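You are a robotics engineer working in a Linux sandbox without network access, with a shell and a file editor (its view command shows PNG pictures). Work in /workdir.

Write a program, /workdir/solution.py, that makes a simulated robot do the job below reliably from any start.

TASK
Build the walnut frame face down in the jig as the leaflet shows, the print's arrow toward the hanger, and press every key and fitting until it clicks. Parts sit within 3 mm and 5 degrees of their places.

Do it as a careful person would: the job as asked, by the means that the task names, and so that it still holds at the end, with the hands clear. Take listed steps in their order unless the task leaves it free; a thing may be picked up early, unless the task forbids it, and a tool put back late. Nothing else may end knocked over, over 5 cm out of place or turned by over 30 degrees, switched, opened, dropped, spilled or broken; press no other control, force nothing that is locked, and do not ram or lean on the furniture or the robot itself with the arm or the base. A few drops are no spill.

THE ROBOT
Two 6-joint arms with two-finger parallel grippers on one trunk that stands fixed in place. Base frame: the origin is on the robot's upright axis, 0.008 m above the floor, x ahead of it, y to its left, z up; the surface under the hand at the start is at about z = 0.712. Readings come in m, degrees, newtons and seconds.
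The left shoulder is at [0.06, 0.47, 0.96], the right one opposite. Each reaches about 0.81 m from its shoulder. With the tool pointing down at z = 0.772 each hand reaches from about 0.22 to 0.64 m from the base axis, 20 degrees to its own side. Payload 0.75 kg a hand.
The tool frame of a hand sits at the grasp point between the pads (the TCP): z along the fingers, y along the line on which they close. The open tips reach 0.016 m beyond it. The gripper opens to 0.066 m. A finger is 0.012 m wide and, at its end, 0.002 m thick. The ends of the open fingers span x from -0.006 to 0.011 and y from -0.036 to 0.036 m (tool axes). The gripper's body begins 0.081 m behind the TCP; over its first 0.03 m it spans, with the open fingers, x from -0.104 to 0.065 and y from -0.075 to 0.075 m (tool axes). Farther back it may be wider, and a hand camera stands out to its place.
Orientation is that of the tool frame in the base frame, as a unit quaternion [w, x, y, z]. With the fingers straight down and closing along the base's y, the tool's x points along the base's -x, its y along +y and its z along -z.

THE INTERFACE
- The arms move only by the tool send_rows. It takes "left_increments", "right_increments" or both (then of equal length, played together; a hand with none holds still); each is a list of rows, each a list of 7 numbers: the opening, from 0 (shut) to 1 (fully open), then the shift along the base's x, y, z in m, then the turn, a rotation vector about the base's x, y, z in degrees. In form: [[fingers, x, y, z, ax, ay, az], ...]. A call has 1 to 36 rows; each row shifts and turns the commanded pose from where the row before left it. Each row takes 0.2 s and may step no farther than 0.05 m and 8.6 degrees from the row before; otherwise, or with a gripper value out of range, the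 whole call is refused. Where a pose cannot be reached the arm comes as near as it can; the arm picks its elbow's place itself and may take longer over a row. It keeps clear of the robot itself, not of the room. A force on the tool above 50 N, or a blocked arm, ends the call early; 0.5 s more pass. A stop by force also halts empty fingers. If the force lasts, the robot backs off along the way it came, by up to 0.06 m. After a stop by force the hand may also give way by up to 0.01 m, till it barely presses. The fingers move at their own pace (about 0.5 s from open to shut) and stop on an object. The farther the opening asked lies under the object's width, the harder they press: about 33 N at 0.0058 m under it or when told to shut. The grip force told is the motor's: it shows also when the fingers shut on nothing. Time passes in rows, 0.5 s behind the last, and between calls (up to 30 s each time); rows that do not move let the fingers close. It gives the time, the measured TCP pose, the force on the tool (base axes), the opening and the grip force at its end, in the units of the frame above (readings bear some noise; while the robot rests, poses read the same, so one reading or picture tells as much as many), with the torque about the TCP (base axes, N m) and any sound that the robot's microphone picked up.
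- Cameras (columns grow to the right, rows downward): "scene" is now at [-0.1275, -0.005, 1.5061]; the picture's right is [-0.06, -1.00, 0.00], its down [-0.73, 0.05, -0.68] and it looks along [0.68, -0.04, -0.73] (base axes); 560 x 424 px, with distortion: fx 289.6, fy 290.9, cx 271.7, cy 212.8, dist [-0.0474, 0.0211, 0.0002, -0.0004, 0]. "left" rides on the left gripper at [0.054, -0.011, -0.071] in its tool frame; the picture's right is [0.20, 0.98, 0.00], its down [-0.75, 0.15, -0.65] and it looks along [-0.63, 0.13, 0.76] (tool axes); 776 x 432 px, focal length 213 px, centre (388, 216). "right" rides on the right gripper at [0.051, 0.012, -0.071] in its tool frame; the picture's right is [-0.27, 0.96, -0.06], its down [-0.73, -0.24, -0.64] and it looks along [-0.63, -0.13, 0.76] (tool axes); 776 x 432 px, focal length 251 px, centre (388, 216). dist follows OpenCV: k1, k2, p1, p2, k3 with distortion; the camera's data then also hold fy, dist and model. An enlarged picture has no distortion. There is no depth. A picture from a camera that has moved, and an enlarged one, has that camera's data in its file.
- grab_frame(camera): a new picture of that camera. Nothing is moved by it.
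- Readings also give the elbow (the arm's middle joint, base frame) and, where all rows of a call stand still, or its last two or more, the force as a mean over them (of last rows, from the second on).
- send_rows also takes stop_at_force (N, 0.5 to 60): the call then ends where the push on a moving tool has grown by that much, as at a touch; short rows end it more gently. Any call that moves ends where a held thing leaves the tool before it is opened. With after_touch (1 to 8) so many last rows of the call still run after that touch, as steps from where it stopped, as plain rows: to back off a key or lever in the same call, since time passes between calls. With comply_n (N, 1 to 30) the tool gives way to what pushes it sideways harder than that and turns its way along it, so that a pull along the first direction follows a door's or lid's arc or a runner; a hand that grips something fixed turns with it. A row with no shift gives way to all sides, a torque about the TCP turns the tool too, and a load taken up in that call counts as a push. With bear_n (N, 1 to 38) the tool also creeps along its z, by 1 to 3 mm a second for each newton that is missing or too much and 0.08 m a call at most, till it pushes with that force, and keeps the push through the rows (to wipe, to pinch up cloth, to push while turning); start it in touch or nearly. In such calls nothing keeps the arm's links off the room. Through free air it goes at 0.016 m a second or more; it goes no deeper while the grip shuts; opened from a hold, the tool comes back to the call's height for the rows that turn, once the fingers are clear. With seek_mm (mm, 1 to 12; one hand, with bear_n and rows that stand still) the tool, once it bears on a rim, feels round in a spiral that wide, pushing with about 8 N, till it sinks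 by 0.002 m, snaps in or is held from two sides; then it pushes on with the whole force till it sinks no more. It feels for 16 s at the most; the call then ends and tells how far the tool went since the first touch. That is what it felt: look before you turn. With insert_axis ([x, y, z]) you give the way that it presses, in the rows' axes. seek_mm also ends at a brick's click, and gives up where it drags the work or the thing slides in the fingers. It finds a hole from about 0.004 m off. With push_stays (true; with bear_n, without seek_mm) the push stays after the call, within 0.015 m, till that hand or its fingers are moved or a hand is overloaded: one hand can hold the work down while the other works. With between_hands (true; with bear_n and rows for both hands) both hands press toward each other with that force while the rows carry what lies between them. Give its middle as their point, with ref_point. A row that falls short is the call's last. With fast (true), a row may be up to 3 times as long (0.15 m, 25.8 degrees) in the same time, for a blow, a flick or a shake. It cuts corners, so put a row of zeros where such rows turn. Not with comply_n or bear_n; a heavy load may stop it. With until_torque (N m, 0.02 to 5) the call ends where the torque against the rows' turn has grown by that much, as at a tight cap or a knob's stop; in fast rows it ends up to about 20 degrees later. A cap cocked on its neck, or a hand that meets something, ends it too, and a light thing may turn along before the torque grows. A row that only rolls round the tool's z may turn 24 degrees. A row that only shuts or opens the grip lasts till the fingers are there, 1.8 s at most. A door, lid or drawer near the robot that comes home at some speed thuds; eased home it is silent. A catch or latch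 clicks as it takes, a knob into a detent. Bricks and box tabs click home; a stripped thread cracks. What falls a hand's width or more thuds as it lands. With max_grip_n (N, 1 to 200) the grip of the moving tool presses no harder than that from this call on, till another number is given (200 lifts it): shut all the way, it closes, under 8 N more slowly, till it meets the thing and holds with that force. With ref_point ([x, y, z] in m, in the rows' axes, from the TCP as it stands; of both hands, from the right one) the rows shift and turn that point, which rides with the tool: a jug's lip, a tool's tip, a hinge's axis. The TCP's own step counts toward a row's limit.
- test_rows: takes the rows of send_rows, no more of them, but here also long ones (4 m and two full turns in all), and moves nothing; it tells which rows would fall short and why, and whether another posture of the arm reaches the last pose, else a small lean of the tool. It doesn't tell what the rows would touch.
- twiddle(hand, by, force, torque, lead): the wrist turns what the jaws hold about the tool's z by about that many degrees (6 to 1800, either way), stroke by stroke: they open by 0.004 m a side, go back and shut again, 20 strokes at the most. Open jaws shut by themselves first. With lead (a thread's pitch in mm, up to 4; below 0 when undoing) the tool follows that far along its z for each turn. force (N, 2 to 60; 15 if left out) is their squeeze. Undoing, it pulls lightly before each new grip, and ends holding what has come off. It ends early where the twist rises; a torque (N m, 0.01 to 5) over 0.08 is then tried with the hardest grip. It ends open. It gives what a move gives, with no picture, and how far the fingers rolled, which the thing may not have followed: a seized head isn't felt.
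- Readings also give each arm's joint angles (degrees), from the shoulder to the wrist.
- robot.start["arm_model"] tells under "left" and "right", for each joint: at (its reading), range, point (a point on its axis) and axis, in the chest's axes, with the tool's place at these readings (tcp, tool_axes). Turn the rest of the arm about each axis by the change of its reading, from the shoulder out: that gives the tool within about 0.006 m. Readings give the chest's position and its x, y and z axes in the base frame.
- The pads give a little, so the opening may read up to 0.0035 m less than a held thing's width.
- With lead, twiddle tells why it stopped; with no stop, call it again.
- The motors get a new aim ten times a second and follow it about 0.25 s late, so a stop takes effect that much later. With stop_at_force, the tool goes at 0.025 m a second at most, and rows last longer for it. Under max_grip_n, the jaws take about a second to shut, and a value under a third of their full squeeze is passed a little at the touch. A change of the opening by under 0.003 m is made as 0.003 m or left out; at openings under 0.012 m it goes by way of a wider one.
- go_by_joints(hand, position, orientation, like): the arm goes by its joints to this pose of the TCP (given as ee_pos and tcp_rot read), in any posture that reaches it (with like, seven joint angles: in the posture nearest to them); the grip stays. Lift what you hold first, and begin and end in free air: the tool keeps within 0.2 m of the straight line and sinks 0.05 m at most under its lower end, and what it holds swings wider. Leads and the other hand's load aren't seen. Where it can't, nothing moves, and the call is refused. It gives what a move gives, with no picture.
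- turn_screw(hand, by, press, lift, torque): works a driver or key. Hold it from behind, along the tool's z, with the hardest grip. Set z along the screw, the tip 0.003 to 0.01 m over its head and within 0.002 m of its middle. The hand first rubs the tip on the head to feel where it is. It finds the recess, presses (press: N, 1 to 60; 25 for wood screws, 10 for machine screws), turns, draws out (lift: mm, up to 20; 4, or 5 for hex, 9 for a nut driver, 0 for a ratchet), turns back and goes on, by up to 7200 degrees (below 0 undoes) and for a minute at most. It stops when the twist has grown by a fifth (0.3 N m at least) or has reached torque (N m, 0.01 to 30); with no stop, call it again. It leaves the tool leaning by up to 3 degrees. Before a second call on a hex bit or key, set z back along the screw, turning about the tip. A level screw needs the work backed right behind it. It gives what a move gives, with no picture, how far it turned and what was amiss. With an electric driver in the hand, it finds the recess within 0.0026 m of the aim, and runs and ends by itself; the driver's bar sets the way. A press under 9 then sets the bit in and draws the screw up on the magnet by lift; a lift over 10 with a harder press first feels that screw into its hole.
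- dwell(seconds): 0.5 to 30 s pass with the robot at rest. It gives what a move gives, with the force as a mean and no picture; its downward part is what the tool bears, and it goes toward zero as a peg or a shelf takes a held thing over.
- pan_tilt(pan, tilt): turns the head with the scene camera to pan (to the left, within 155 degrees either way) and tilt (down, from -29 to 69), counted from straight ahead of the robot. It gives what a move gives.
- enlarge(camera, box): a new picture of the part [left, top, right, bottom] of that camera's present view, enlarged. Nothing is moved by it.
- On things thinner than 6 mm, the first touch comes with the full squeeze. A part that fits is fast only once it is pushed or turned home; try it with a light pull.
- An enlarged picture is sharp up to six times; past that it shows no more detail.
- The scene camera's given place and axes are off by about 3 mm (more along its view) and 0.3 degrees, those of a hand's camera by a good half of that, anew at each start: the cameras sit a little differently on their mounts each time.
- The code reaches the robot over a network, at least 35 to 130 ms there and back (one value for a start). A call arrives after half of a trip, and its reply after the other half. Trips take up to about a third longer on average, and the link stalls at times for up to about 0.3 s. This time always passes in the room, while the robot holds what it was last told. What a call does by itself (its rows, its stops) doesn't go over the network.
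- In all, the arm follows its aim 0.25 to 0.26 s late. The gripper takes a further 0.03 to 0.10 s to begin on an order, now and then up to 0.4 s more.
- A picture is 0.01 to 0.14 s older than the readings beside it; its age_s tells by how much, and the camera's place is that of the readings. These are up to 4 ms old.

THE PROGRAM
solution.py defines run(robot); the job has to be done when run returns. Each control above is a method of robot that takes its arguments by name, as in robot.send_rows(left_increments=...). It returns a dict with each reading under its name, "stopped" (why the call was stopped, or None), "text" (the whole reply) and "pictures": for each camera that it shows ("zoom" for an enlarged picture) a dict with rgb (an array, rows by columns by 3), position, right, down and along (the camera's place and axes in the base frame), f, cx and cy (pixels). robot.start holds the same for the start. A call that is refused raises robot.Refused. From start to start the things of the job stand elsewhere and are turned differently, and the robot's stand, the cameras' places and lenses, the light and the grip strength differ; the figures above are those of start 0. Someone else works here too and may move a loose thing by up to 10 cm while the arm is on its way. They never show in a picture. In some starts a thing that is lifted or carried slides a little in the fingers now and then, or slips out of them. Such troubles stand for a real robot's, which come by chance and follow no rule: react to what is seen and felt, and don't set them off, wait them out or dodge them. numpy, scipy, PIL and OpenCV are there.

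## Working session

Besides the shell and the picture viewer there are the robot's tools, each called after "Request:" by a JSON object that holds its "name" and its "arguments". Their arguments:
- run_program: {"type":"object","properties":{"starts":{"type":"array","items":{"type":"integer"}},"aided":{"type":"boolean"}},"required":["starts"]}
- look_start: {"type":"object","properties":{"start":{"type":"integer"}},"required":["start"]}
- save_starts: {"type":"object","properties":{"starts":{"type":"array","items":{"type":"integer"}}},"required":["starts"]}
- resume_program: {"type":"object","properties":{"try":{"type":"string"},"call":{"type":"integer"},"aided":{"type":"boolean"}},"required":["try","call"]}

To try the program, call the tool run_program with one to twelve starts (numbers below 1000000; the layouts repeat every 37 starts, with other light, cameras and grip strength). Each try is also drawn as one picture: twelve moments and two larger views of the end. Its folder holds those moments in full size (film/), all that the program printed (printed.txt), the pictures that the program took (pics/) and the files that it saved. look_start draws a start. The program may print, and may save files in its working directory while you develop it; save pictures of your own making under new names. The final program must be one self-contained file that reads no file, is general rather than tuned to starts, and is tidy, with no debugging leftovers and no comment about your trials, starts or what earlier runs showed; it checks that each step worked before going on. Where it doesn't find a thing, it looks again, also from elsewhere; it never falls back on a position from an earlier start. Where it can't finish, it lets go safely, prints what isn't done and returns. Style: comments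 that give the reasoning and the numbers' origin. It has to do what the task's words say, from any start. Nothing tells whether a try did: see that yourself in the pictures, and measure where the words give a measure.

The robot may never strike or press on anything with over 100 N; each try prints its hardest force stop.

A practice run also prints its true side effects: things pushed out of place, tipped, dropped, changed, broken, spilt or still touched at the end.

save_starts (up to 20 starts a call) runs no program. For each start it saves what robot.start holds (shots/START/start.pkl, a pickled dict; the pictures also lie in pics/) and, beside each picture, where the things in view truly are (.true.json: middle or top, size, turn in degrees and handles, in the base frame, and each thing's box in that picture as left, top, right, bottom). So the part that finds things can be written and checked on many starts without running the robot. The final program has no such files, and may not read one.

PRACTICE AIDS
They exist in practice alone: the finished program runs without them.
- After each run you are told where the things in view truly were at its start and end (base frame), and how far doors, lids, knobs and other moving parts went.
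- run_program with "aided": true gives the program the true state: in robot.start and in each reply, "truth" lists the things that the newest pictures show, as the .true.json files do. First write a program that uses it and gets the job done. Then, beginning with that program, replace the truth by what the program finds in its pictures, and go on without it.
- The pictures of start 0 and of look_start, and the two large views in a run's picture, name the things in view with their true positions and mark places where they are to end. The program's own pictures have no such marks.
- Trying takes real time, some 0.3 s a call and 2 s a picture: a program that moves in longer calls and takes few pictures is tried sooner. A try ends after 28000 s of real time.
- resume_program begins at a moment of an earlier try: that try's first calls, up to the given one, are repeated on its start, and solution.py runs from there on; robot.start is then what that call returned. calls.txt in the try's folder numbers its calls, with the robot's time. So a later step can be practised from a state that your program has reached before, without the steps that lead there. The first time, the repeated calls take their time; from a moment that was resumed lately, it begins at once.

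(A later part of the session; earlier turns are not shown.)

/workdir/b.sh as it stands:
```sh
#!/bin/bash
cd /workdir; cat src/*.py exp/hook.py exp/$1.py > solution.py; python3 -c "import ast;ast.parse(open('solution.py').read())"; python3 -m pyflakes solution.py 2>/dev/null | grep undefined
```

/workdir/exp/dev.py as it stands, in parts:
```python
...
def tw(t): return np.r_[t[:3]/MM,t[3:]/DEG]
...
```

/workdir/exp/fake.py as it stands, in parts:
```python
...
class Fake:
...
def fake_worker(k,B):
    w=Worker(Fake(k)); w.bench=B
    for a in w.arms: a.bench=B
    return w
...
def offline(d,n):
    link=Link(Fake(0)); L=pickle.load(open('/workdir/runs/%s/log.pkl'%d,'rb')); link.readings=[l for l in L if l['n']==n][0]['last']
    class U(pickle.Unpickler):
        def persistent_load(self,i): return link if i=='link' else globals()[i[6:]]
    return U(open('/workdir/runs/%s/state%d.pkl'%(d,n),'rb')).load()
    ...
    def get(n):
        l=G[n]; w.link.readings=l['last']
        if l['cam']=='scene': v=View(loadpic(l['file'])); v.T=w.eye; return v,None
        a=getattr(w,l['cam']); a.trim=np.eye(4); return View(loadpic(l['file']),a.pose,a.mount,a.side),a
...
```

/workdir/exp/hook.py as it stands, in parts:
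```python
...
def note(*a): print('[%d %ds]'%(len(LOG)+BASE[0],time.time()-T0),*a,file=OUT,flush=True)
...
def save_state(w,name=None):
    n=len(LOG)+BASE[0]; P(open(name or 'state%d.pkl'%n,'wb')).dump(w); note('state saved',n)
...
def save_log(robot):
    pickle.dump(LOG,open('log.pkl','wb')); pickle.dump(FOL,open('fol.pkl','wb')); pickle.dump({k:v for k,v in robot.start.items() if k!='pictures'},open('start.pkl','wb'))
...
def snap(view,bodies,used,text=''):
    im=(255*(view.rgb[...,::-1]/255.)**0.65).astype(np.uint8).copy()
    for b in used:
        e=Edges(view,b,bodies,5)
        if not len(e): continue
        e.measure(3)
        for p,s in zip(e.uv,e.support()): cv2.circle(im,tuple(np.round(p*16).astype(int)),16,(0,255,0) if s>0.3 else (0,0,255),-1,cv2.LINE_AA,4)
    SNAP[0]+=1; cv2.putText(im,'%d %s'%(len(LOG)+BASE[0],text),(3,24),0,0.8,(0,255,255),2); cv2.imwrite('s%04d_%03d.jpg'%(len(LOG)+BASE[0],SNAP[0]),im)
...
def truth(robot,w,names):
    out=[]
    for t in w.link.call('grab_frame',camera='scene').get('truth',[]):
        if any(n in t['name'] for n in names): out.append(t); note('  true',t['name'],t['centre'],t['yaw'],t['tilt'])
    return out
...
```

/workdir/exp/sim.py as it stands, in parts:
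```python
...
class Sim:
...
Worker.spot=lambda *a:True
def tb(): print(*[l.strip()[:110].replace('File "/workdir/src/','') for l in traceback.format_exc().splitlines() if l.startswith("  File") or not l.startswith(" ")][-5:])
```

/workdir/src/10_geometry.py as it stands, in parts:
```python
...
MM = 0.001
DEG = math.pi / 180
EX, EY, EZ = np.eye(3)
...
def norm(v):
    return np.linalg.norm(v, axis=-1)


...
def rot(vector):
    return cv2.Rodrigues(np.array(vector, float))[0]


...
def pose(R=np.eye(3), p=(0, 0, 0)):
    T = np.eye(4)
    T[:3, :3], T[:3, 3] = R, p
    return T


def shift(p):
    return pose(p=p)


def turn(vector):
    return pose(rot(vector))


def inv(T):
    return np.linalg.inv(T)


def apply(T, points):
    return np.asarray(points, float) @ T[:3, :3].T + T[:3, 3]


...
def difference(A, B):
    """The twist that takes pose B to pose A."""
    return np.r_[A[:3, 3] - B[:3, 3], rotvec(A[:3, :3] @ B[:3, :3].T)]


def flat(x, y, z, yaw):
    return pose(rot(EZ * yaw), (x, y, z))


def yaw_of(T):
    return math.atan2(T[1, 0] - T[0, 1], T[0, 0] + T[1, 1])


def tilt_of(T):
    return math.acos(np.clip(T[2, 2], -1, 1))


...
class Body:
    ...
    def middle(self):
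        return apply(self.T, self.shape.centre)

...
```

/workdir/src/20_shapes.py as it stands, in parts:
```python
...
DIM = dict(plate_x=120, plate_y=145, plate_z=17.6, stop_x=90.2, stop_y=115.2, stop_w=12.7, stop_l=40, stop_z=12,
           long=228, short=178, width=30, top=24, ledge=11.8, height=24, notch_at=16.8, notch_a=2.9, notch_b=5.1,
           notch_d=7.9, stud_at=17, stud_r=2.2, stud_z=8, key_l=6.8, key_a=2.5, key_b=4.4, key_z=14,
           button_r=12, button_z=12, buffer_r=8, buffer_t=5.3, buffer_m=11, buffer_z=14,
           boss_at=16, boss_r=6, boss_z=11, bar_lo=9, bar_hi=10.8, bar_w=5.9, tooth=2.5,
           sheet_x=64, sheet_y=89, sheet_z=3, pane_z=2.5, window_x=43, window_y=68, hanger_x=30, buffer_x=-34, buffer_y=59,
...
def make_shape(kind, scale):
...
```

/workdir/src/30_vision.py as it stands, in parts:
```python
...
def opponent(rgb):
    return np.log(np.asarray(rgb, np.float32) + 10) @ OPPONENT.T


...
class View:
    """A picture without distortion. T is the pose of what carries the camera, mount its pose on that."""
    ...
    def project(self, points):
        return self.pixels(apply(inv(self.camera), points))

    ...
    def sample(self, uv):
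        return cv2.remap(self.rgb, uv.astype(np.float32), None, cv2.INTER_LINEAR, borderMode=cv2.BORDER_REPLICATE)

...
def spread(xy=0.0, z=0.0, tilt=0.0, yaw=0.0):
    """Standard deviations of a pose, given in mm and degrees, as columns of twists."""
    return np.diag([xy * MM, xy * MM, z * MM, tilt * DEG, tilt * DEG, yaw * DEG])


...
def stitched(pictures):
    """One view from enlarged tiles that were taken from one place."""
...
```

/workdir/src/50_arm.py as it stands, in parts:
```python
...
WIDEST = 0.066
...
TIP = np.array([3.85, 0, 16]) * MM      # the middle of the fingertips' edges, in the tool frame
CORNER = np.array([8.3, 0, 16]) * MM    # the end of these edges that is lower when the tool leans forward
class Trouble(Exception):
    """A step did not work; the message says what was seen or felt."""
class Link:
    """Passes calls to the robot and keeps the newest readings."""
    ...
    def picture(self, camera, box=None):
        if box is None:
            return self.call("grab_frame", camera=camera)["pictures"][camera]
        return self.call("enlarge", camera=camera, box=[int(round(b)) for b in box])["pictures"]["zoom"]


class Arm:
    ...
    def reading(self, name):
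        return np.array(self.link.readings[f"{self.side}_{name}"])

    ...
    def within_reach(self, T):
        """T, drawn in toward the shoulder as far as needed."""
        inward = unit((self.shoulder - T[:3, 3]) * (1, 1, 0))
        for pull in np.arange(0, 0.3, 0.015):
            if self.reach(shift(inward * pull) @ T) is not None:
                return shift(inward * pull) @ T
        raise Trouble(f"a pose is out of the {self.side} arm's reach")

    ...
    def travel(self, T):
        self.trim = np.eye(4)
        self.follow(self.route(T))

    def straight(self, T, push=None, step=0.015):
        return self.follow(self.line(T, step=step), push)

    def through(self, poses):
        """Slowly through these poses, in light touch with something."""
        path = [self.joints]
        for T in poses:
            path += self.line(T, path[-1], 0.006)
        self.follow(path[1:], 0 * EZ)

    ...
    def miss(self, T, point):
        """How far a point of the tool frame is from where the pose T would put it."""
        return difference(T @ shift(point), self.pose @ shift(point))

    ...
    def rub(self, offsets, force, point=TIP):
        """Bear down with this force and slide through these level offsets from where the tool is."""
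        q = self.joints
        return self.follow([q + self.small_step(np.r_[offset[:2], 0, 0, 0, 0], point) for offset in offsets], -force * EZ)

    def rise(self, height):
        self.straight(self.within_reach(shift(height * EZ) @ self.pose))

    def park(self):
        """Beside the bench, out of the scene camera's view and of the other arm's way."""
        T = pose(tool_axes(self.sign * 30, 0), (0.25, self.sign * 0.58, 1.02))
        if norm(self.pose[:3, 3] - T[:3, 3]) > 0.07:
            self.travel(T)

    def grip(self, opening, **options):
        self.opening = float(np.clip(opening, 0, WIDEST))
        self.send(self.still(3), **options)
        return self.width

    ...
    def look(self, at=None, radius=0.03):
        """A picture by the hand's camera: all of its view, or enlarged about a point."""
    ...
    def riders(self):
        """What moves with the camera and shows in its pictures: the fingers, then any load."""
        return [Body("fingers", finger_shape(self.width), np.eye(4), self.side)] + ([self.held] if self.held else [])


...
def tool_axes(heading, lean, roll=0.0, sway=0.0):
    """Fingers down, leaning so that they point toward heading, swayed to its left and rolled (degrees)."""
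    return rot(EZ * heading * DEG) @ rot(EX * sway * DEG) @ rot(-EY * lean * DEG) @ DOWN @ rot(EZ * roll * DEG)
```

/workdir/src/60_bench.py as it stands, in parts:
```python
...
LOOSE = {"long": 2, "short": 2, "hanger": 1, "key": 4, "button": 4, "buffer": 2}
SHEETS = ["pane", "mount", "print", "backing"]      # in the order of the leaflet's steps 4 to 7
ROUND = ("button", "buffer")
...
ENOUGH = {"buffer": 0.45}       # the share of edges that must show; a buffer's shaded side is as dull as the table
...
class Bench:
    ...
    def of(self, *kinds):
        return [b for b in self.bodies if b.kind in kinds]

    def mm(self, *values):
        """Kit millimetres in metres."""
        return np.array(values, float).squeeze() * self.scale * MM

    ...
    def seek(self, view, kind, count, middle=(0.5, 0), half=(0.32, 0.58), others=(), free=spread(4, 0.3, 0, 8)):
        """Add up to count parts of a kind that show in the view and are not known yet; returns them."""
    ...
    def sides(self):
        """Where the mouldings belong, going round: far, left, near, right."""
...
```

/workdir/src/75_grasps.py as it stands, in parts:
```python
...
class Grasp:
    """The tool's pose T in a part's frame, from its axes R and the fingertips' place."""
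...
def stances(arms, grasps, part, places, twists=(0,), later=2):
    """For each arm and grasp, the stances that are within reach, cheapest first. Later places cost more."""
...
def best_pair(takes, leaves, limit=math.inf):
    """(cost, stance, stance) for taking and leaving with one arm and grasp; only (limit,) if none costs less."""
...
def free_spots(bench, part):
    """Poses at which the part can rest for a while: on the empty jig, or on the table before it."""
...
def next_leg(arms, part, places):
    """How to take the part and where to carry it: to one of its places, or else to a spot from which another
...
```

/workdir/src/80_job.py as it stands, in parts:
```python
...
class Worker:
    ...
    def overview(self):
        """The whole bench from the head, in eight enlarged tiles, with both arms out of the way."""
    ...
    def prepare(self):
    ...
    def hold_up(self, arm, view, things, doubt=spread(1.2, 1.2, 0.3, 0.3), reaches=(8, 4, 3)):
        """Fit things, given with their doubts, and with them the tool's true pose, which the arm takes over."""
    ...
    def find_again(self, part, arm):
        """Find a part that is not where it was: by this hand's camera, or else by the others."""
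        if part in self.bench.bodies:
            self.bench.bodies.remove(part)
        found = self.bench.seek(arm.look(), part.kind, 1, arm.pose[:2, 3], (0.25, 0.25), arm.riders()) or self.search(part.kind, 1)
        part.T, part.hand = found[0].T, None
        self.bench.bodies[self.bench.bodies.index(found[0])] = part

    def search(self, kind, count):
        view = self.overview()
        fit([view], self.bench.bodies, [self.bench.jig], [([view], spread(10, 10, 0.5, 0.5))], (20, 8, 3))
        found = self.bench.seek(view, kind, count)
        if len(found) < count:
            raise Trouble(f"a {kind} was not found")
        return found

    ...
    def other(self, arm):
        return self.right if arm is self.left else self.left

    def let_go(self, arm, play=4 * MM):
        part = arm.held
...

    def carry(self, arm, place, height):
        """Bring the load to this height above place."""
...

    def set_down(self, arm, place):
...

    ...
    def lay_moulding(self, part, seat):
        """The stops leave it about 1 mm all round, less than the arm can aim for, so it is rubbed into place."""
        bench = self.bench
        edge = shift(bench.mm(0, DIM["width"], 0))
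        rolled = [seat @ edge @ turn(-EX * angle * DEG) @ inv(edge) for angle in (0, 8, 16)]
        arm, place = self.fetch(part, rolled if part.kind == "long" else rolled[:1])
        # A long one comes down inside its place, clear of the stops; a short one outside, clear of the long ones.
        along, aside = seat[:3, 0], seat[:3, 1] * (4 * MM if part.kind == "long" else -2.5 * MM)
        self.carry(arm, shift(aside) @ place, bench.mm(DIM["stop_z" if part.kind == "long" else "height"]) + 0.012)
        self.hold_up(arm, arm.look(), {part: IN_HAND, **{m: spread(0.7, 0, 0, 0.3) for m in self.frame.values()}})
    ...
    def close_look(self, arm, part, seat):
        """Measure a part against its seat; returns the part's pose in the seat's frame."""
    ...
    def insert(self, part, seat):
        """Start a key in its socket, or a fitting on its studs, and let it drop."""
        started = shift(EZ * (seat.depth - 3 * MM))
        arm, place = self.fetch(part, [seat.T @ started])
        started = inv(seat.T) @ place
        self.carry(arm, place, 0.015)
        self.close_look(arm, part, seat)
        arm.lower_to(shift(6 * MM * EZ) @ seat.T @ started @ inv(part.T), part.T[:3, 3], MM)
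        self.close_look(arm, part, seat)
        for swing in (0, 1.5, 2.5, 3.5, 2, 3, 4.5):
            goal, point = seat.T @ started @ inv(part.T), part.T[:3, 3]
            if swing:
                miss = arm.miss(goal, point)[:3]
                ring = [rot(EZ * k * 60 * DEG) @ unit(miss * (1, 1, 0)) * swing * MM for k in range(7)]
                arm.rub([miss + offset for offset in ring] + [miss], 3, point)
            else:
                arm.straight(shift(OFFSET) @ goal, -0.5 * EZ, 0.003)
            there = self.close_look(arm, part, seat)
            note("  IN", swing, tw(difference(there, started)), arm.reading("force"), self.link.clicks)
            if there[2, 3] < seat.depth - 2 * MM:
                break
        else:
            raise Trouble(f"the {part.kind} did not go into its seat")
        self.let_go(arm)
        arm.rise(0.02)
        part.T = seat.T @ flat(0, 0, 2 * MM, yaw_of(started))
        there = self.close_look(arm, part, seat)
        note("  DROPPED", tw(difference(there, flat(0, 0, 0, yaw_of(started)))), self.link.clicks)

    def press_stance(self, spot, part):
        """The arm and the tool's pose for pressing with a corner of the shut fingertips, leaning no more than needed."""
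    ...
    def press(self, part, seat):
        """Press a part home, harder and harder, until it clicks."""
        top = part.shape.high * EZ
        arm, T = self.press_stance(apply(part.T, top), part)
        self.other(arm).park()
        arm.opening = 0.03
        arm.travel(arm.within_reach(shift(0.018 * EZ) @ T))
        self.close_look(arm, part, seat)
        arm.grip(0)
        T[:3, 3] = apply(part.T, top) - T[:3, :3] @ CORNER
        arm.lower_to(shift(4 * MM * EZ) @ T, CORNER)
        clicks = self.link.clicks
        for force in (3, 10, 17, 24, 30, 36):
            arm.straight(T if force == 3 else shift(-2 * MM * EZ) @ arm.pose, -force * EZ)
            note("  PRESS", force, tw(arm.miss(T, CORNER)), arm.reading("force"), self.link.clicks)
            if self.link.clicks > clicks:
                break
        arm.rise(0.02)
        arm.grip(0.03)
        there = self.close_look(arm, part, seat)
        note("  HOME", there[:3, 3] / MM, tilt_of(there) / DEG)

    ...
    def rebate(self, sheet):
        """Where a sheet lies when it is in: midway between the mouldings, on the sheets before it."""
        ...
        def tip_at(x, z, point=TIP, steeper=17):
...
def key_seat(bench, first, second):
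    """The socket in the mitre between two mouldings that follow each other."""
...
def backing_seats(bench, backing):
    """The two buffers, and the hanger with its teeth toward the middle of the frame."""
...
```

View /workdir/v/m.png

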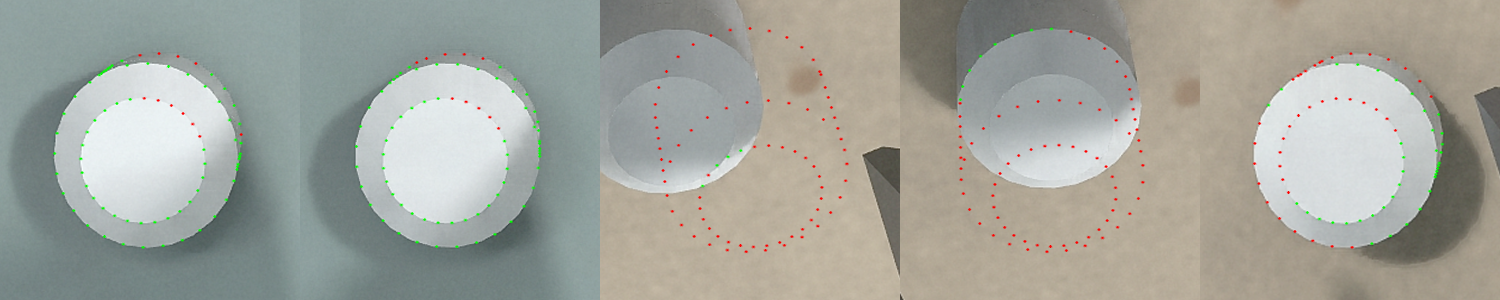

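```bash
cd /workdir && ./rep <<'EOF'
@@@ 20
buffer_r=8, buffer_t=5.3, buffer_m=11, buffer_z=14,
===
buffer_r=7.5, buffer_t=5, buffer_m=11, buffer_z=13.5,
@@@ 20
"board": (118, 100, 68)
===
"board": (170, 148, 108)
@@@ 75
"buffer": (range(0, 360, 15), 0, (0,), ((0, 16, 0, 5, 0),))}
===
"buffer": (range(0, 360, 15), 0, (0,), ((0, 15, 0, 5, 0),))}
@@@ 80
        self.frame = {}         # the mouldings in the jig, by the number of their side
===
        self.frame = {}         # the mouldings in the jig, by the number of their side
        self.mounted = []       # all parts that are in their places
@@@ 80
        view = stitched([self.link.picture("scene", np.r_[m - half, m + half]) for m in middles])
        return view
===
        return stitched([self.link.picture("scene", np.r_[m - half, m + half]) for m in middles])
@@@ 80
        if match < ENOUGH.get(part.kind, 0.6):
            part.T = before
        return match >= ENOUGH.get(part.kind, 0.6)
...
        if part.kind in ROUND:
            part.T[:3, :3] = how.place[:3, :3]
===
        if match < ENOUGH.get(part.kind, 0.6):
            part.T = before
            return False
        if part.kind == "hanger" and roughness(view, part, 1) > roughness(view, part, -1):
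            part.T = part.T @ turn(EZ * math.pi)
        return True

    def find_again(self, part, arm):
        """Find a part that is not where it was: by this hand's camera, or else by the others."""
        if part in self.bench.bodies:
            self.bench.bodies.remove(part)
        found = self.bench.seek(arm.look(), part.kind, 1, arm.pose[:2, 3], (0.25, 0.25), arm.riders()) or self.search(part.kind)
        part.T, part.hand = found[0].T, None
        self.bench.bodies[self.bench.bodies.index(found[0])] = part

    def search(self, kind):
        """Find one more part of this kind: from the head, or else from the hands, which can look behind the rack."""
        bench, view = self.bench, self.overview()
        view.T = self.eye
        found = bench.seek(view, kind, 1)
        for azimuth, arm in itertools.product((25, 0, 50), (self.right, self.left)):
            if not found:
                self.other(arm).park()
                heading = -arm.sign * azimuth
                over = (arm.shoulder + rot(EZ * heading * DEG) @ EX * 0.54) * (1, 1, 0) + EZ * (bench.table + 0.2)
                arm.opening = 0
                arm.travel(arm.within_reach(pose(tool_axes(heading, 15, -90 * arm.sign), over)))
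                view = arm.look()
                found = bench.seek(view, kind, 1, others=arm.riders())
                snap(view, bench.bodies + arm.riders(), bench.bodies)
        if not found:
            raise Trouble(f"a {kind} was not found")
        note("found", kind, found[0].middle / MM)
        return found

    def take(self, part, how):
        """Close the fingers on the part; returns False if it turns out to lie otherwise than planned."""
        part.T = how.place
        arm, relative = how.arm, inv(part.T) @ how.T
        self.other(arm).park()
        arm.opening = min(WIDEST, how.grasp.width + 0.03)
        arm.travel(arm.within_reach(shift(EZ * (part.shape.high[2] + 0.015)) @ how.T))
        if not self.spot(arm, part):
            self.find_again(part, arm)
            return False
        if part.kind in ROUND:
            part.T[:3, :3] = how.place[:3, :3]
        if abs(yaw_of(inv(how.place) @ part.T)) > 15 * DEG:
            return False
@@@ 80
        for _ in range(5):
            _, taking, leaving, arrives = next_leg(self.arms, part, places)
            if not self.take(part, taking):
                self.find_again(part, taking.arm)
            elif arrives:
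                return taking.arm, leaving.place
            else:
                self.set_down(taking.arm, leaving.place)
===
        for _ in range(7):
            _, taking, leaving, arrives = next_leg(self.arms, part, places)
            if self.take(part, taking):
                if arrives:
                    return taking.arm, leaving.place
                self.set_down(taking.arm, leaving.place)
@@@ 80
    def lay_moulding(self, part, seat):
        """The stops leave it about 1 mm all round, less than the arm can aim for, so it is rubbed into place."""
        bench = self.bench
===
    def lay_moulding(self, side):
        """The stops leave it about 1 mm all round, less than the arm can aim for, so it is rubbed into place."""
        bench, seat, part = self.bench, self.bench.sides()[side], self.choose("short" if side % 2 else "long")
@@@ 80
        part.T = flat(*part.T[:2, 3], seat[2, 3], yaw_of(part.T))
        return arm
===
        part.T = flat(*part.T[:2, 3], seat[2, 3], yaw_of(part.T))
        arm.rise(0.05)
        self.hold_up(arm, arm.look(), {part: spread(1.5, 0, 0, 0.7), **{m: spread(0.7, 0, 0, 0.3) for m in self.frame.values()}})
        off = difference(part.T, seat)
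        note("LAID", tw(off))
        if norm(off[:2]) > 3.5 * MM or abs(off[5]) > 2 * DEG:
            raise Trouble(f"a moulding lies {norm(off[:2]) / MM:.0f} mm and {abs(off[5]) / DEG:.0f} degrees off its place")
        self.frame[side] = part
        self.mounted.append(part)
@@@ 80
    def insert(self, part, seat):
        """Start a key in its socket, or a fitting on its studs, and let it drop."""
        started = shift(EZ * (seat.depth - 3 * MM))
===
    def insert(self, seat):
        """Start a key in its socket, or a fitting on its studs, and let it drop."""
        part, started = self.choose(seat.kind), shift(EZ * (seat.depth - 3 * MM))
@@@ 80
        self.carry(arm, place, 0.015)
        self.close_look(arm, part, seat)
===
        self.carry(arm, place, 0.015)
        clicks = self.link.clicks
        self.close_look(arm, part, seat)
@@@ 80
        note("  DROPPED", tw(difference(there, flat(0, 0, 0, yaw_of(started)))), self.link.clicks)
===
        note("  DROPPED", tw(difference(there, flat(0, 0, 0, yaw_of(started)))), self.link.clicks)
        if self.match < 0.3 or norm(there[:2, 3]) > 3 * MM:
            raise Trouble(f"the {part.kind} did not stay in its seat")
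        seat.part, seat.clicked = part, self.link.clicks > clicks
        self.mounted.append(part)
@@@ 80
    def press(self, part, seat):
        """Press a part home, harder and harder, until it clicks."""
        top = part.shape.high * EZ
===
    def press(self, seat):
        """Press a part home, harder and harder, until it clicks."""
        part, top = seat.part, seat.part.shape.high * EZ
@@@ 80
            if self.link.clicks > clicks:
                break
        arm.rise(0.02)
...
        note("  HOME", there[:3, 3] / MM, tilt_of(there) / DEG)
===
            seat.clicked |= self.link.clicks > clicks
            if seat.clicked and force > 3:
                break
        arm.rise(0.02)
        arm.grip(0.03)
        there = self.close_look(arm, part, seat)
        note("  HOME", there[:3, 3] / MM, tilt_of(there) / DEG)
        if not seat.clicked:
            raise Trouble(f"the {part.kind} did not click")
        part.T = seat.T @ flat(0, 0, 0, yaw_of(there))
@@@ 80
        arm.through([tip_at(-4, 2), tip_at(-12, 20)])
        return arm
===
        arm.through([tip_at(-4, 2), tip_at(-12, 20)])
        self.mounted.append(sheet)

    def feel(self, sheet, x, y):
        """Set a fingertip on the sheet, so many mm from its middle; returns the arm and how much too high it lies."""
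        spot = apply(self.rebate(sheet), self.bench.mm(x, y, 0) + sheet.shape.high * EZ * (sheet.kind != "backing") + self.bench.mm(DIM["sheet_z"]) * EZ * (sheet.kind == "backing"))
        arm, T = self.press_stance(spot, sheet)
        self.other(arm).park()
        arm.opening = 0
        arm.travel(arm.within_reach(shift(0.025 * EZ) @ T))
        arm.straight(shift(-MM * EZ) @ T, -2 * EZ, 0.006)
        self.hold_up(arm, arm.look(), {tuple(self.frame.values()): spread(0.5, 0, 0, 0.2)})
        note("  feel", x, y, tw(arm.miss(T, CORNER)), arm.reading("force"))
        return arm, -arm.miss(T, CORNER)[2]

    def bed_sheet(self, sheet):
        """A sheet that has caught on the rim stands 3 mm proud or more at one of two opposite corners."""
        for swing in (0, 3, 5, 8):
            if swing:
                arm, _ = self.feel(sheet, -10, 0)
                arm.rub([rot(EZ * k * 45 * DEG) @ EX * swing * MM for k in range(9)] + [0 * EX], 3, CORNER)
            proud = max(self.feel(sheet, side * 42, -side * 62)[1] for side in (1, -1))
            if proud < 1.8 * MM:
                return
        raise Trouble(f"the {sheet.kind} stands {proud / MM:.0f} mm proud")

    # ----- the whole job

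    def choose(self, kind):
        """The loose part of this kind that lies farthest left: places are filled from left to right."""
        loose = [b for b in self.bench.of(kind) if b not in self.mounted] or self.search(kind)
        return max(loose, key=lambda part: part.middle[1])

    def steps(self):
        """The leaflet's steps, each as its name, a method and what that works on."""
        bench = self.bench

        def from_left(seats):
            return sorted(seats, key=lambda seat: -seat.T[1, 3])

        for side, name in ((0, "far"), (2, "near"), (3, "right"), (1, "left")):
            yield f"laying the {name} moulding", self.lay_moulding, side
        # A key that is pressed fixes its corner as it stands, so all four go in first.
        sockets = from_left(key_seat(bench, self.frame[k], self.frame[(k + 1) % 4]) for k in range(4))
        yield from (("setting the keys in", self.insert, seat) for seat in sockets)
        yield from (("pressing the keys", self.press, seat) for seat in sockets[::-1])
        for sheet in bench.of(*SHEETS):
            yield f"laying the {sheet.kind}", self.lay_sheet, sheet
            yield f"bedding the {sheet.kind}", self.bed_sheet, sheet
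        for seat in from_left(button_seat(bench, m) for m in self.frame.values()) + backing_seats(bench, *bench.of("backing")):
            yield f"setting the {seat.kind}s on", self.insert, seat
            yield f"pressing the {seat.kind}s", self.press, seat

    def attempt(self, method, thing):
        """Try a step up to four times, with free hands each time."""
        for tries_left in (3, 2, 1, 0):
            try:
                return method(thing)
            except Trouble as trouble:
                note("TROUBLE", trouble)
                if not tries_left:
                    raise
                self.free_hands()

    def free_hands(self):
        for arm in self.arms:
            if not arm.held:
                arm.grip(max(arm.opening, arm.width + 0.01))
            arm.rise(0.03)
            if arm.held:
                _, _, leaving, _ = None, None, None, None
                raise Trouble("holding")


def roughness(view, hanger, side):
    """How much the colour varies along one edge of the hanger's bar: its teeth make it rough."""
    scale = hanger.shape.high[2] / DIM["boss_z"]
    x, y = np.meshgrid(np.arange(-8, 8, 0.25), side * (DIM["bar_w"] - np.array([0.8, 1.3, 1.8])))
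    looks = opponent(view.sample(view.project(apply(hanger.T, np.dstack([x, y, np.full_like(x, DIM["bar_hi"])]) * scale))))
    note("  rough", side, norm(looks[:, 8:] - looks[:, :-8]).mean())
    return norm(looks[:, 8:] - looks[:, :-8]).mean()        # half a tooth apart
EOF
cat > exp/f28.py <<'EOF'
from sim import *
import copy as cp
D=pickle.load(open('/tmp/f14.pkl','rb'))
ref=offline('020_start3',281)
for k in [int(a) for a in sys.argv[1:]] or range(12):
    v,B=D[k]
    for b in B.of('jig','rack',*LOOSE,*SHEETS): b.shape=make_shape(b.kind,B.scale)
    w=fake_worker(k,B); w.lens,w.eye=ref.lens,ref.eye; S=Sim(w); t=time.time(); takes=[0]
    _t=Worker.take
    def take(self,p,h): takes[0]+=1; return _t(self,p,h)
    w.take=take.__get__(w)
    def search(kind): raise KeyError('hidden '+kind)
    w.search=search
    for name,m,thing in w.steps():
        try: m(thing)
        except Exception as e:
            if isinstance(e,KeyError) or (isinstance(e,AttributeError) and 'part' in str(e)): continue
            print(k,name,getattr(thing,'T',np.eye(4))[:2,3],end=' '); tb()
            for a in w.arms:
                if a.held: a.held=None
            if 'moulding' in name: break
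    print(k,'calls',S.n,'rows',S.rows,'takes',takes[0],'%.0fs'%(time.time()-t),flush=True)
EOF
(python3 exp/f28.py 0 1 2 3 4 5 > /tmp/a.txt 2>&1 &  python3 exp/f28.py 6 7 8 9 10 11 > /tmp/b.txt 2>&1; wait); cat /tmp/a.txt /tmp/b.txt | cut -c1-330
```

```text
0 laying the right moulding [0. 0.] Traceback (most recent call last): File "/workdir/exp/f28.py", line 15, in <module> 80_job.py", line 177, in lay_moulding dev.Trouble: a moulding did not go down between the stops
0 calls 53 rows 394 takes 4 3s
1 laying the right moulding [0. 0.] Traceback (most recent call last): File "/workdir/exp/f28.py", line 15, in <module> 80_job.py", line 177, in lay_moulding dev.Trouble: a moulding did not go down between the stops
1 calls 56 rows 510 takes 4 3s
2 laying the right moulding [0. 0.] Traceback (most recent call last): File "/workdir/exp/f28.py", line 15, in <module> 80_job.py", line 177, in lay_moulding dev.Trouble: a moulding did not go down between the stops
2 calls 42 rows 258 takes 3 1s
3 laying the right moulding [0. 0.] Traceback (most recent call last): File "/workdir/exp/f28.py", line 15, in <module> 80_job.py", line 177, in lay_moulding dev.Trouble: a moulding did not go down between the stops
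3 calls 62 rows 520 takes 5 3s
4 laying the right moulding [0. 0.] Traceback (most recent call last): File "/workdir/exp/f28.py", line 15, in <module> 80_job.py", line 177, in lay_moulding dev.Trouble: a moulding did not go down between the stops
4 calls 61 rows 544 takes 5 4s
5 laying the right moulding [0. 0.] Traceback (most recent call last): File "/workdir/exp/f28.py", line 15, in <module> 80_job.py", line 177, in lay_moulding dev.Trouble: a moulding did not go down between the stops
5 calls 53 rows 416 takes 4 3s
6 laying the right moulding [0. 0.] Traceback (most recent call last): File "/workdir/exp/f28.py", line 15, in <module> 80_job.py", line 177, in lay_moulding dev.Trouble: a moulding did not go down between the stops
6 calls 61 rows 453 takes 5 3s
7 laying the right moulding [0. 0.] Traceback (most recent call last): File "/workdir/exp/f28.py", line 15, in <module> 80_job.py", line 177, in lay_moulding dev.Trouble: a moulding did not go down between the stops
7 calls 62 rows 556 takes 5 4s
8 laying the right moulding [0. 0.] Traceback (most recent call last): File "/workdir/exp/f28.py", line 15, in <module> 80_job.py", line 177, in lay_moulding dev.Trouble: a moulding did not go down between the stops
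8 calls 64 rows 651 takes 5 4s
9 laying the right moulding [0. 0.] Traceback (most recent call last): File "/workdir/exp/f28.py", line 15, in <module> 80_job.py", line 177, in lay_moulding dev.Trouble: a moulding did not go down between the stops
9 calls 70 rows 659 takes 6 5s
10 laying the right moulding [0. 0.] Traceback (most recent call last): File "/workdir/exp/f28.py", line 15, in <module> 80_job.py", line 177, in lay_moulding dev.Trouble: a moulding did not go down between the stops
10 calls 53 rows 418 takes 4 3s
11 laying the right moulding [0. 0.] Traceback (most recent call last): File "/workdir/exp/f28.py", line 15, in <module> 80_job.py", line 177, in lay_moulding dev.Trouble: a moulding did not go down between the stops
11 calls 46 rows 321 takes 3 2s
```

```bash
cd /workdir && cat >> exp/sim.py <<'EOF'
_rub=Arm.rub
def rub(self,offsets,force,point=TIP):
    _rub(self,offsets,force,point); return self.straight(shift(-3*MM*EZ)@self.pose,-EZ)
Arm.rub=rub
def tb(): print(*[l.strip()[:110].replace('File "/workdir/src/','').replace('.py", line',':') for l in traceback.format_exc().splitlines() if ('/src/' in l and l.startswith("  File")) or not l.startswith((" ","Trace"))][-5:])
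EOF
cat > dry.sh <<'EOF'
#!/bin/bash
cd /workdir; (python3 exp/f28.py 0 1 2 3 4 5 > /tmp/a.txt 2>&1 &  python3 exp/f28.py 6 7 8 9 10 11 > /tmp/b.txt 2>&1; wait); cat /tmp/a.txt /tmp/b.txt | cut -c1-260 | uniq -c -w 12
EOF
chmod +x dry.sh; ./dry.sh
```

```text
      1 0 calls 536 rows 3245 takes 16 18s
      1 1 calls 546 rows 3299 takes 17 18s
      1 2 calls 564 rows 3061 takes 17 16s
      1 3 calls 547 rows 3378 takes 17 17s
      1 4 calls 575 rows 3357 takes 18 18s
      1 5 calls 539 rows 3085 takes 16 16s
      2 6 setting the keys in [ 0.64 -0.09] 80_job: 204, in insert 80_job: 142, in fetch 75_grasps: 115, in next_leg dev.Trouble: no hand can place the key
      1 6 calls 526 rows 3421 takes 17 17s
      1 7 calls 577 rows 3464 takes 18 18s
      1 8 calls 549 rows 3537 takes 17 18s
      1 9 calls 582 rows 3411 takes 19 19s
      1 10 calls 571 rows 3403 takes 17 17s
      1 11 calls 561 rows 3259 takes 16 16s
```

```bash
cd /workdir && ./rep <<'EOF'
@@@ 80
    def free_hands(self):
...
                raise Trouble("holding")
===
    def free_hands(self):
        for arm in self.arms:
            part = arm.held
            if part and arm.grip(0) < 0.6 * MM:
                note("LOST", part.kind, arm.pose[:3, 3] / MM); snap(arm.look(), [], []); truth(None, self, [{"long": "long m", "short": "short m"}.get(part.kind, part.kind)])
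                self.let_go(arm)
                part.T = flat(*part.T[:2, 3], self.bench.table, yaw_of(part.T))
                if part.kind in SHEETS:
                    raise Trouble(f"the {part.kind} slipped out of the hand")
                arm.rise(0.03)
                self.find_again(part, arm)
            elif part:
                if part.kind in SHEETS:
                    raise Trouble("holding a sheet")
                arm.rise(0.03)
                grasp = Grasp(inv(part.T)[:3, :3], apply(inv(part.T), TIP), arm.width, 0, "")
                options = stances([arm], [grasp], part, list(free_spots(self.bench, part)), later=0.01)
                self.set_down(arm, best_pair(options, options)[1].place)
                arm.rise(0.03)
            else:
                arm.grip(max(arm.opening, arm.width + 0.01))
                arm.rise(0.03)
@@@ exp/hook.py
$
===
_c2=Link.call
def call(self,name,**kw):
    r=_c2(self,name,**kw)
    if r.get('stopped') or r.get('heard'): note('  >>',r.get('stopped'),r.get('heard'))
    return r
Link.call=call
def whole(w,first=0):
    for i,(name,m,thing) in enumerate(w.steps()):
        note('STEP',i,name); w.attempt(m,thing); save_state(w); save_log(w.link.robot)
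    for a in w.arms: a.park()
    note('ALL DONE clicks',w.link.clicks); w.link.picture('scene',np.r_[View(w.lens).project(w.bench.jig.middle)-(60,45),View(w.lens).project(w.bench.jig.middle)+(60,45)])
EOF
cat > exp/e15.py <<'EOF'
def go(robot):
    w=Worker(robot); w.prepare(); save_state(w); note('parts',[b.kind for b in w.bench.of(*LOOSE)],w.bench.scale); whole(w)
EOF
./b.sh e15
```

```text
(no output)
```

Request:
{"name": "run_program", "arguments": {"starts": [0,1,2,4,5,7], "aided": true}}

```text
start 0: the program ran to its end; ended at 303 s after 150 calls; force stops 0; side effects: the hand isn't clear of mitre mount; picture: runs/026_start0/film.png
truly, at the start (base frame, m): long moulding middle [0.472, 0.16, 0.728], turned 2.0 degrees; short moulding middle [0.569, 0.224, 0.728], turned -165.0 degrees; long moulding middle [0.466, 0.415, 0.728], turned 16.0 degrees; short moulding middle [0.572, 0.328, 0.728], turned -9.0 degrees; acrylic pane middle [0.489, -0.319, 0.787], turned -88.0 degrees; window mount middle [0.531, -0.318, 0.788], turned -88.0 degrees; red pickup print middle [0.573, -0.316, 0.788], turned -88.0 degrees; studded backing board middle [0.612, -0.315, 0.788], turned -88.0 degrees; dovetail key middle [0.312, -0.147, 0.719], turned 150.0 degrees; retaining button middle [0.438, 0.278, 0.718], turned 17.0 degrees; dovetail key middle [0.386, -0.384, 0.719], turned 7.0 degrees; retaining button middle [0.324, 0.009, 0.718], turned 7.0 degrees; dovetail key middle [0.396, -0.436, 0.719], turned -156.0 degrees; dovetail key middle [0.455, -0.428, 0.719], turned 60.0 degrees; retaining button middle [0.306, 0.068, 0.718], turned 114.0 degrees; sawtooth hanger middle [0.333, -0.232, 0.717], turned 124.0 degrees
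truly, at the end (base frame, m): long moulding middle [0.463, -0.019, 0.747], turned 92.0 degrees; short moulding middle [0.569, 0.224, 0.728], turned -165.0 degrees; long moulding middle [0.558, -0.016, 0.747], turned 92.0 degrees; short moulding middle [0.572, 0.328, 0.728], turned -9.0 degrees; acrylic pane middle [0.489, -0.319, 0.787], turned -88.0 degrees; window mount middle [0.531, -0.318, 0.788], turned -88.0 degrees; red pickup print middle [0.573, -0.316, 0.788], turned -88.0 degrees; studded backing board middle [0.612, -0.315, 0.788], turned -88.0 degrees; dovetail key middle [0.312, -0.147, 0.719], turned 150.0 degrees; retaining button middle [0.438, 0.278, 0.718], turned 17.0 degrees; dovetail key middle [0.386, -0.384, 0.719], turned 7.0 degrees; retaining button middle [0.324, 0.009, 0.718], turned 7.0 degrees; dovetail key middle [0.396, -0.436, 0.719], turned -156.0 degrees; dovetail key middle [0.455, -0.428, 0.719], turned 60.0 degrees; retaining button middle [0.306, 0.068, 0.718], turned 114.0 degrees; sawtooth hanger middle [0.333, -0.232, 0.717], turned 124.0 degrees
<run_path>.Trouble: a moulding lies 4 mm and 0 degrees off its place

start 1: the program ran to its end; ended at 784 s after 372 calls; force stops 0; side effects: none; picture: runs/026_start1/film.png
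truly, at the start (base frame, m): long moulding middle [0.472, 0.298, 0.738], turned -177.0 degrees; short moulding middle [0.422, 0.165, 0.738], turned -177.0 degrees; long moulding middle [0.456, 0.228, 0.738], turned 2.0 degrees; short moulding middle [0.418, 0.375, 0.738], turned 175.0 degrees; acrylic pane middle [0.527, -0.335, 0.793], turned -86.0 degrees; window mount middle [0.566, -0.332, 0.793], turned -86.0 degrees; red pickup print middle [0.605, -0.329, 0.793], turned -86.0 degrees; studded backing board middle [0.641, -0.326, 0.793], turned -86.0 degrees; dovetail key middle [0.325, -0.132, 0.729], turned -165.0 degrees; retaining button middle [0.496, -0.356, 0.728], turned 33.0 degrees; dovetail key middle [0.339, -0.373, 0.729], turned -15.0 degrees; retaining button middle [0.301, -0.222, 0.728], turned 140.0 degrees; dovetail key middle [0.331, 0.088, 0.729], turned -74.0 degrees; retaining button middle [0.335, -0.01, 0.728], turned 87.0 degrees; retaining button middle [0.569, -0.206, 0.728], turned 74.0 degrees; sawtooth hanger middle [0.371, -0.047, 0.728], turned 148.0 degrees
truly, at the end (base frame, m): long moulding middle [0.578, -0.03, 0.756], turned 94.0 degrees; short moulding middle [0.514, -0.132, 0.756], turned 4.0 degrees; long moulding middle [0.434, -0.041, 0.756], turned -86.0 degrees; short moulding middle [0.499, 0.061, 0.756], turned -176.0 degrees; acrylic pane middle [0.527, -0.335, 0.793], turned -86.0 degrees; window mount middle [0.566, -0.332, 0.793], turned -86.0 degrees; red pickup print middle [0.605, -0.329, 0.793], turned -86.0 degrees; studded backing board middle [0.641, -0.326, 0.793], turned -86.0 degrees; dovetail key middle [0.424, 0.058, 0.758], turned -175.0 degrees; retaining button middle [0.496, -0.356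, 0.728], turned 33.0 degrees; dovetail key middle [0.589, -0.129, 0.758], turned 7.0 degrees; retaining button middle [0.301, -0.222, 0.728], turned 140.0 degrees; retaining button middle [0.335, -0.01, 0.728], turned 87.0 degrees; retaining button middle [0.569, -0.206, 0.728], turned 74.0 degrees; sawtooth hanger middle [0.371, -0.047, 0.728], turned 148.0 degrees; wall buffer middle [0.274, 0.415, 0.729], turned -79.0 degrees
truly, parts that move: mailer right inner wall turns from 90 (shut) to 0 (open) degrees: -0 at the start, -0 to -0 on the way, -0 at the end; mailer right front ear turns from 90 (shut) to 0 (open) degrees: -0 at the start, -0 to -0 on the way, -0 at the end
<run_path>.Trouble: a key was not found

start 2: the program ran to its end; ended at 177 s after 86 calls; force stops 0; side effects: mitre front is still touched; picture: runs/026_start2/film.png
truly, at the start (base frame, m): long moulding middle [0.445, 0.288, 0.745], turned 7.0 degrees; short moulding middle [0.454, 0.341, 0.745], turned -177.0 degrees; long moulding middle [0.318, 0.415, 0.745], turned -177.0 degrees; short moulding middle [0.39, 0.506, 0.745], turned 16.0 degrees; acrylic pane middle [0.502, -0.206, 0.798], turned -83.0 degrees; window mount middle [0.54, -0.201, 0.798], turned -83.0 degrees; red pickup print middle [0.577, -0.196, 0.798], turned -83.0 degrees; studded backing board middle [0.612, -0.192, 0.798], turned -83.0 degrees; dovetail key middle [0.288, 0.071, 0.736], turned -168.0 degrees; retaining button middle [0.307, 0.31, 0.735], turned 68.0 degrees; dovetail key middle [0.275, -0.087, 0.736], turned -160.0 degrees; retaining button middle [0.589, -0.059, 0.735], turned -36.0 degrees; dovetail key middle [0.423, -0.341, 0.736], turned -101.0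 degrees; retaining button middle [0.343, -0.019, 0.735], turned -7.0 degrees; dovetail key middle [0.281, 0.166, 0.736], turned -105.0 degrees; retaining button middle [0.386, -0.24, 0.735], turned 112.0 degrees
truly, at the end (base frame, m): long moulding middle [0.529, 0.103, 0.808], turned 97.0 degrees; short moulding middle [0.454, 0.341, 0.745], turned -177.0 degrees; long moulding middle [0.529, 0.101, 0.762], turned 97.0 degrees; short moulding middle [0.39, 0.506, 0.745], turned 16.0 degrees; acrylic pane middle [0.502, -0.206, 0.798], turned -83.0 degrees; window mount middle [0.54, -0.201, 0.798], turned -83.0 degrees; red pickup print middle [0.577, -0.196, 0.798], turned -83.0 degrees; studded backing board middle [0.612, -0.192, 0.798], turned -83.0 degrees; dovetail key middle [0.288, 0.071, 0.736], turned -168.0 degrees; retaining button middle [0.307, 0.31, 0.735], turned 68.0 degrees; retaining button middle [0.589, -0.059, 0.735], turned -36.0 degrees; dovetail key middle [0.423, -0.341, 0.736], turned -101.0 degrees; retaining button middle [0.343, -0.019, 0.735], turned -7.0 degrees; retaining button middle [0.386, -0.24, 0.735], turned 112.0 degrees; sawtooth hanger middle [0.384, -0.097, 0.735], turned -101.0 degrees; wall buffer middle [0.308, 0.011, 0.736], turned 20.0 degrees
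IndexError: tuple index out of range

start 4: the program ran to its end; ended at 1011 s after 571 calls; force stops 3, the hardest at 52 N; side effects: the hand isn't clear of mitre knob2; picture: runs/026_start4/film.png
truly, at the start (base frame, m): long moulding middle [0.522, 0.123, 0.738], turned -4.0 degrees; short moulding middle [0.476, 0.297, 0.738], turned -25.0 degrees; long moulding middle [0.399, 0.412, 0.738], turned 19.0 degrees; short moulding middle [0.531, 0.212, 0.738], turned -175.0 degrees; acrylic pane middle [0.507, -0.36, 0.793], turned -89.0 degrees; window mount middle [0.546, -0.36, 0.793], turned -89.0 degrees; red pickup print middle [0.586, -0.359, 0.793], turned -89.0 degrees; studded backing board middle [0.622, -0.359, 0.793], turned -89.0 degrees; dovetail key middle [0.463, -0.424, 0.729], turned -153.0 degrees; retaining button middle [0.337, -0.339, 0.728], turned -161.0 degrees; dovetail key middle [0.397, -0.406, 0.729], turned 91.0 degrees; retaining button middle [0.357, -0.168, 0.728], turned 75.0 degrees; dovetail key middle [0.335, 0.183, 0.729], turned -98.0 degrees; retaining button middle [0.321, 0.078, 0.728], turned 146.0 degrees; dovetail key middle [0.398, -0.222, 0.729], turned 160.0 degrees; retaining button middle [0.394, -0.475, 0.728], turned 114.0 degrees
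truly, at the end (base frame, m): long moulding middle [0.431, -0.062, 0.756], turned -89.0 degrees; short moulding middle [0.505, -0.158, 0.756], turned 1.0 degrees; long moulding middle [0.577, -0.06, 0.756], turned 91.0 degrees; short moulding middle [0.502, 0.036, 0.756], turned -179.0 degrees; red pickup print middle [0.504, -0.062, 0.759], turned 91.0 degrees; studded backing board middle [0.487, -0.06, 0.773], turned -102.0 degrees; retaining button middle [0.337, -0.339, 0.728], turned -161.0 degrees; retaining button middle [0.357, -0.168, 0.728], turned 75.0 degrees; retaining button middle [0.502, 0.035, 0.772], turned -100.0 degrees; retaining button middle [0.394, -0.475, 0.728], turned 114.0 degrees; sawtooth hanger middle [0.313, 0.267, 0.728], turned -80.0 degrees; wall buffer middle [0.324, -0.448, 0.729], turned -26.0 degrees; wall buffer middle [0.356, -0.118, 0.729], turned -171.0 degrees; walnut frame leaflet middle [0.795, -0.003, 0.855], turned -87.0 degrees; corner sample middle [0.388, -0.783, 0.73], turned -110.0 degrees; corner sample middle [0.491, -0.789, 0.73], turned -129.0 degrees
<run_path>.Trouble: the button did not click

start 5: the program ran to its end; ended at 867 s after 504 calls; force stops 0; side effects: none; picture: runs/026_start5/film.png
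truly, at the start (base frame, m): long moulding middle [0.42, 0.232, 0.737], turned -3.0 degrees; short moulding middle [0.527, 0.476, 0.737], turned -85.0 degrees; long moulding middle [0.427, 0.331, 0.737], turned 1.0 degrees; short moulding middle [0.37, 0.403, 0.737], turned 177.0 degrees; acrylic pane middle [0.497, -0.239, 0.79], turned -89.0 degrees; window mount middle [0.534, -0.238, 0.79], turned -89.0 degrees; red pickup print middle [0.572, -0.237, 0.79], turned -89.0 degrees; studded backing board middle [0.606, -0.237, 0.79], turned -89.0 degrees; dovetail key middle [0.325, 0.191, 0.729], turned 83.0 degrees; retaining button middle [0.337, -0.058, 0.728], turned -148.0 degrees; dovetail key middle [0.323, 0.109, 0.729], turned -125.0 degrees; retaining button middle [0.376, -0.093, 0.728], turned -158.0 degrees; dovetail key middle [0.319, -0.181, 0.729], turned 64.0 degrees; retaining button middle [0.303, 0.001, 0.728], turned 64.0 degrees; dovetail key middle [0.396, -0.38, 0.729], turned 75.0 degrees; sawtooth hanger middle [0.303, 0.066, 0.727], turned -87.0 degrees
truly, at the end (base frame, m): long moulding middle [0.421, 0.06, 0.754], turned -89.0 degrees; short moulding middle [0.492, -0.032, 0.754], turned 1.0 degrees; long moulding middle [0.56, 0.063, 0.754], turned 91.0 degrees; short moulding middle [0.488, 0.155, 0.754], turned -179.0 degrees; window mount middle [0.491, 0.061, 0.754], turned -89.0 degrees; red pickup print middle [0.49, 0.061, 0.757], turned 91.0 degrees; studded backing board middle [0.486, 0.064, 0.765], turned -92.0 degrees; retaining button middle [0.337, -0.058, 0.728], turned -148.0 degrees; retaining button middle [0.376, -0.093, 0.728], turned -158.0 degrees; retaining button middle [0.488, 0.153, 0.77], turned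 -159.0 degrees; dovetail key middle [0.42, -0.035, 0.755], turned -90.0 degrees; retaining button middle [0.639, -0.369, 0.728], turned -105.0 degrees; sawtooth hanger middle [0.303, 0.066, 0.727], turned -87.0 degrees; wall buffer middle [0.427, -0.284, 0.728], turned -150.0 degrees; walnut frame leaflet middle [0.735, 0.192, 0.855], turned -91.0 degrees; corner sample middle [0.396, -0.626, 0.73], turned -112.0 degrees
<run_path>.Trouble: the button did not click

start 7: the program ran to its end; ended at 1186 s after 736 calls; force stops 0; side effects: the hand isn't clear of mitre buffer0; picture: runs/026_start7/film.png
truly, at the start (base frame, m): long moulding middle [0.521, 0.158, 0.733], turned 2.0 degrees; short moulding middle [0.478, 0.28, 0.733], turned -2.0 degrees; long moulding middle [0.463, 0.379, 0.733], turned 42.0 degrees; short moulding middle [0.453, 0.21, 0.733], turned 179.0 degrees; acrylic pane middle [0.487, -0.363, 0.79], turned -88.0 degrees; window mount middle [0.527, -0.361, 0.79], turned -88.0 degrees; red pickup print middle [0.568, -0.359, 0.79], turned -88.0 degrees; studded backing board middle [0.605, -0.358, 0.79], turned -88.0 degrees; dovetail key middle [0.325, 0.119, 0.724], turned 118.0 degrees; retaining button middle [0.284, -0.194, 0.723], turned 100.0 degrees; dovetail key middle [0.492, -0.232, 0.724], turned -150.0 degrees; retaining button middle [0.288, 0.363, 0.723], turned -9.0 degrees; dovetail key middle [0.26, 0.002, 0.724], turned 148.0 degrees; retaining button middle [0.42, -0.466, 0.723], turned -75.0 degrees; dovetail key middle [0.356, -0.304, 0.724], turned 105.0 degrees; retaining button middle [0.386, -0.398, 0.723], turned -109.0 degrees
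truly, at the end (base frame, m): long moulding middle [0.403, -0.066, 0.751], turned -88.0 degrees; short moulding middle [0.482, -0.162, 0.751], turned 3.0 degrees; long moulding middle [0.552, -0.059, 0.752], turned 92.0 degrees; short moulding middle [0.473, 0.037, 0.751], turned -178.0 degrees; red pickup print middle [0.476, -0.062, 0.755], turned 92.0 degrees; studded backing board middle [0.317, 0.065, 0.739], turned -101.0 degrees; dovetail key middle [0.551, 0.043, 0.753], turned 93.0 degrees; retaining button middle [0.55, -0.059, 0.766], turned -61.0 degrees; retaining button middle [0.473, 0.035, 0.766], turned 111.0 degrees; dovetail key middle [0.396, 0.037, 0.753], turned -175.0 degrees; retaining button middle [0.482, -0.16, 0.766], turned 76.0 degrees; retaining button middle [0.405, -0.066, 0.766], turned 170.0 degrees; wall buffer middle [0.439, -0.003, 0.763], turned -131.0 degrees; wall buffer middle [0.294, -0.469, 0.724], turned 112.0 degrees; walnut frame leaflet middle [0.756, -0.139, 0.85], turned -90.0 degrees; corner sample middle [0.418, -0.804, 0.726], turned -125.0 degrees
<run_path>.Trouble: the buffer did not click
```

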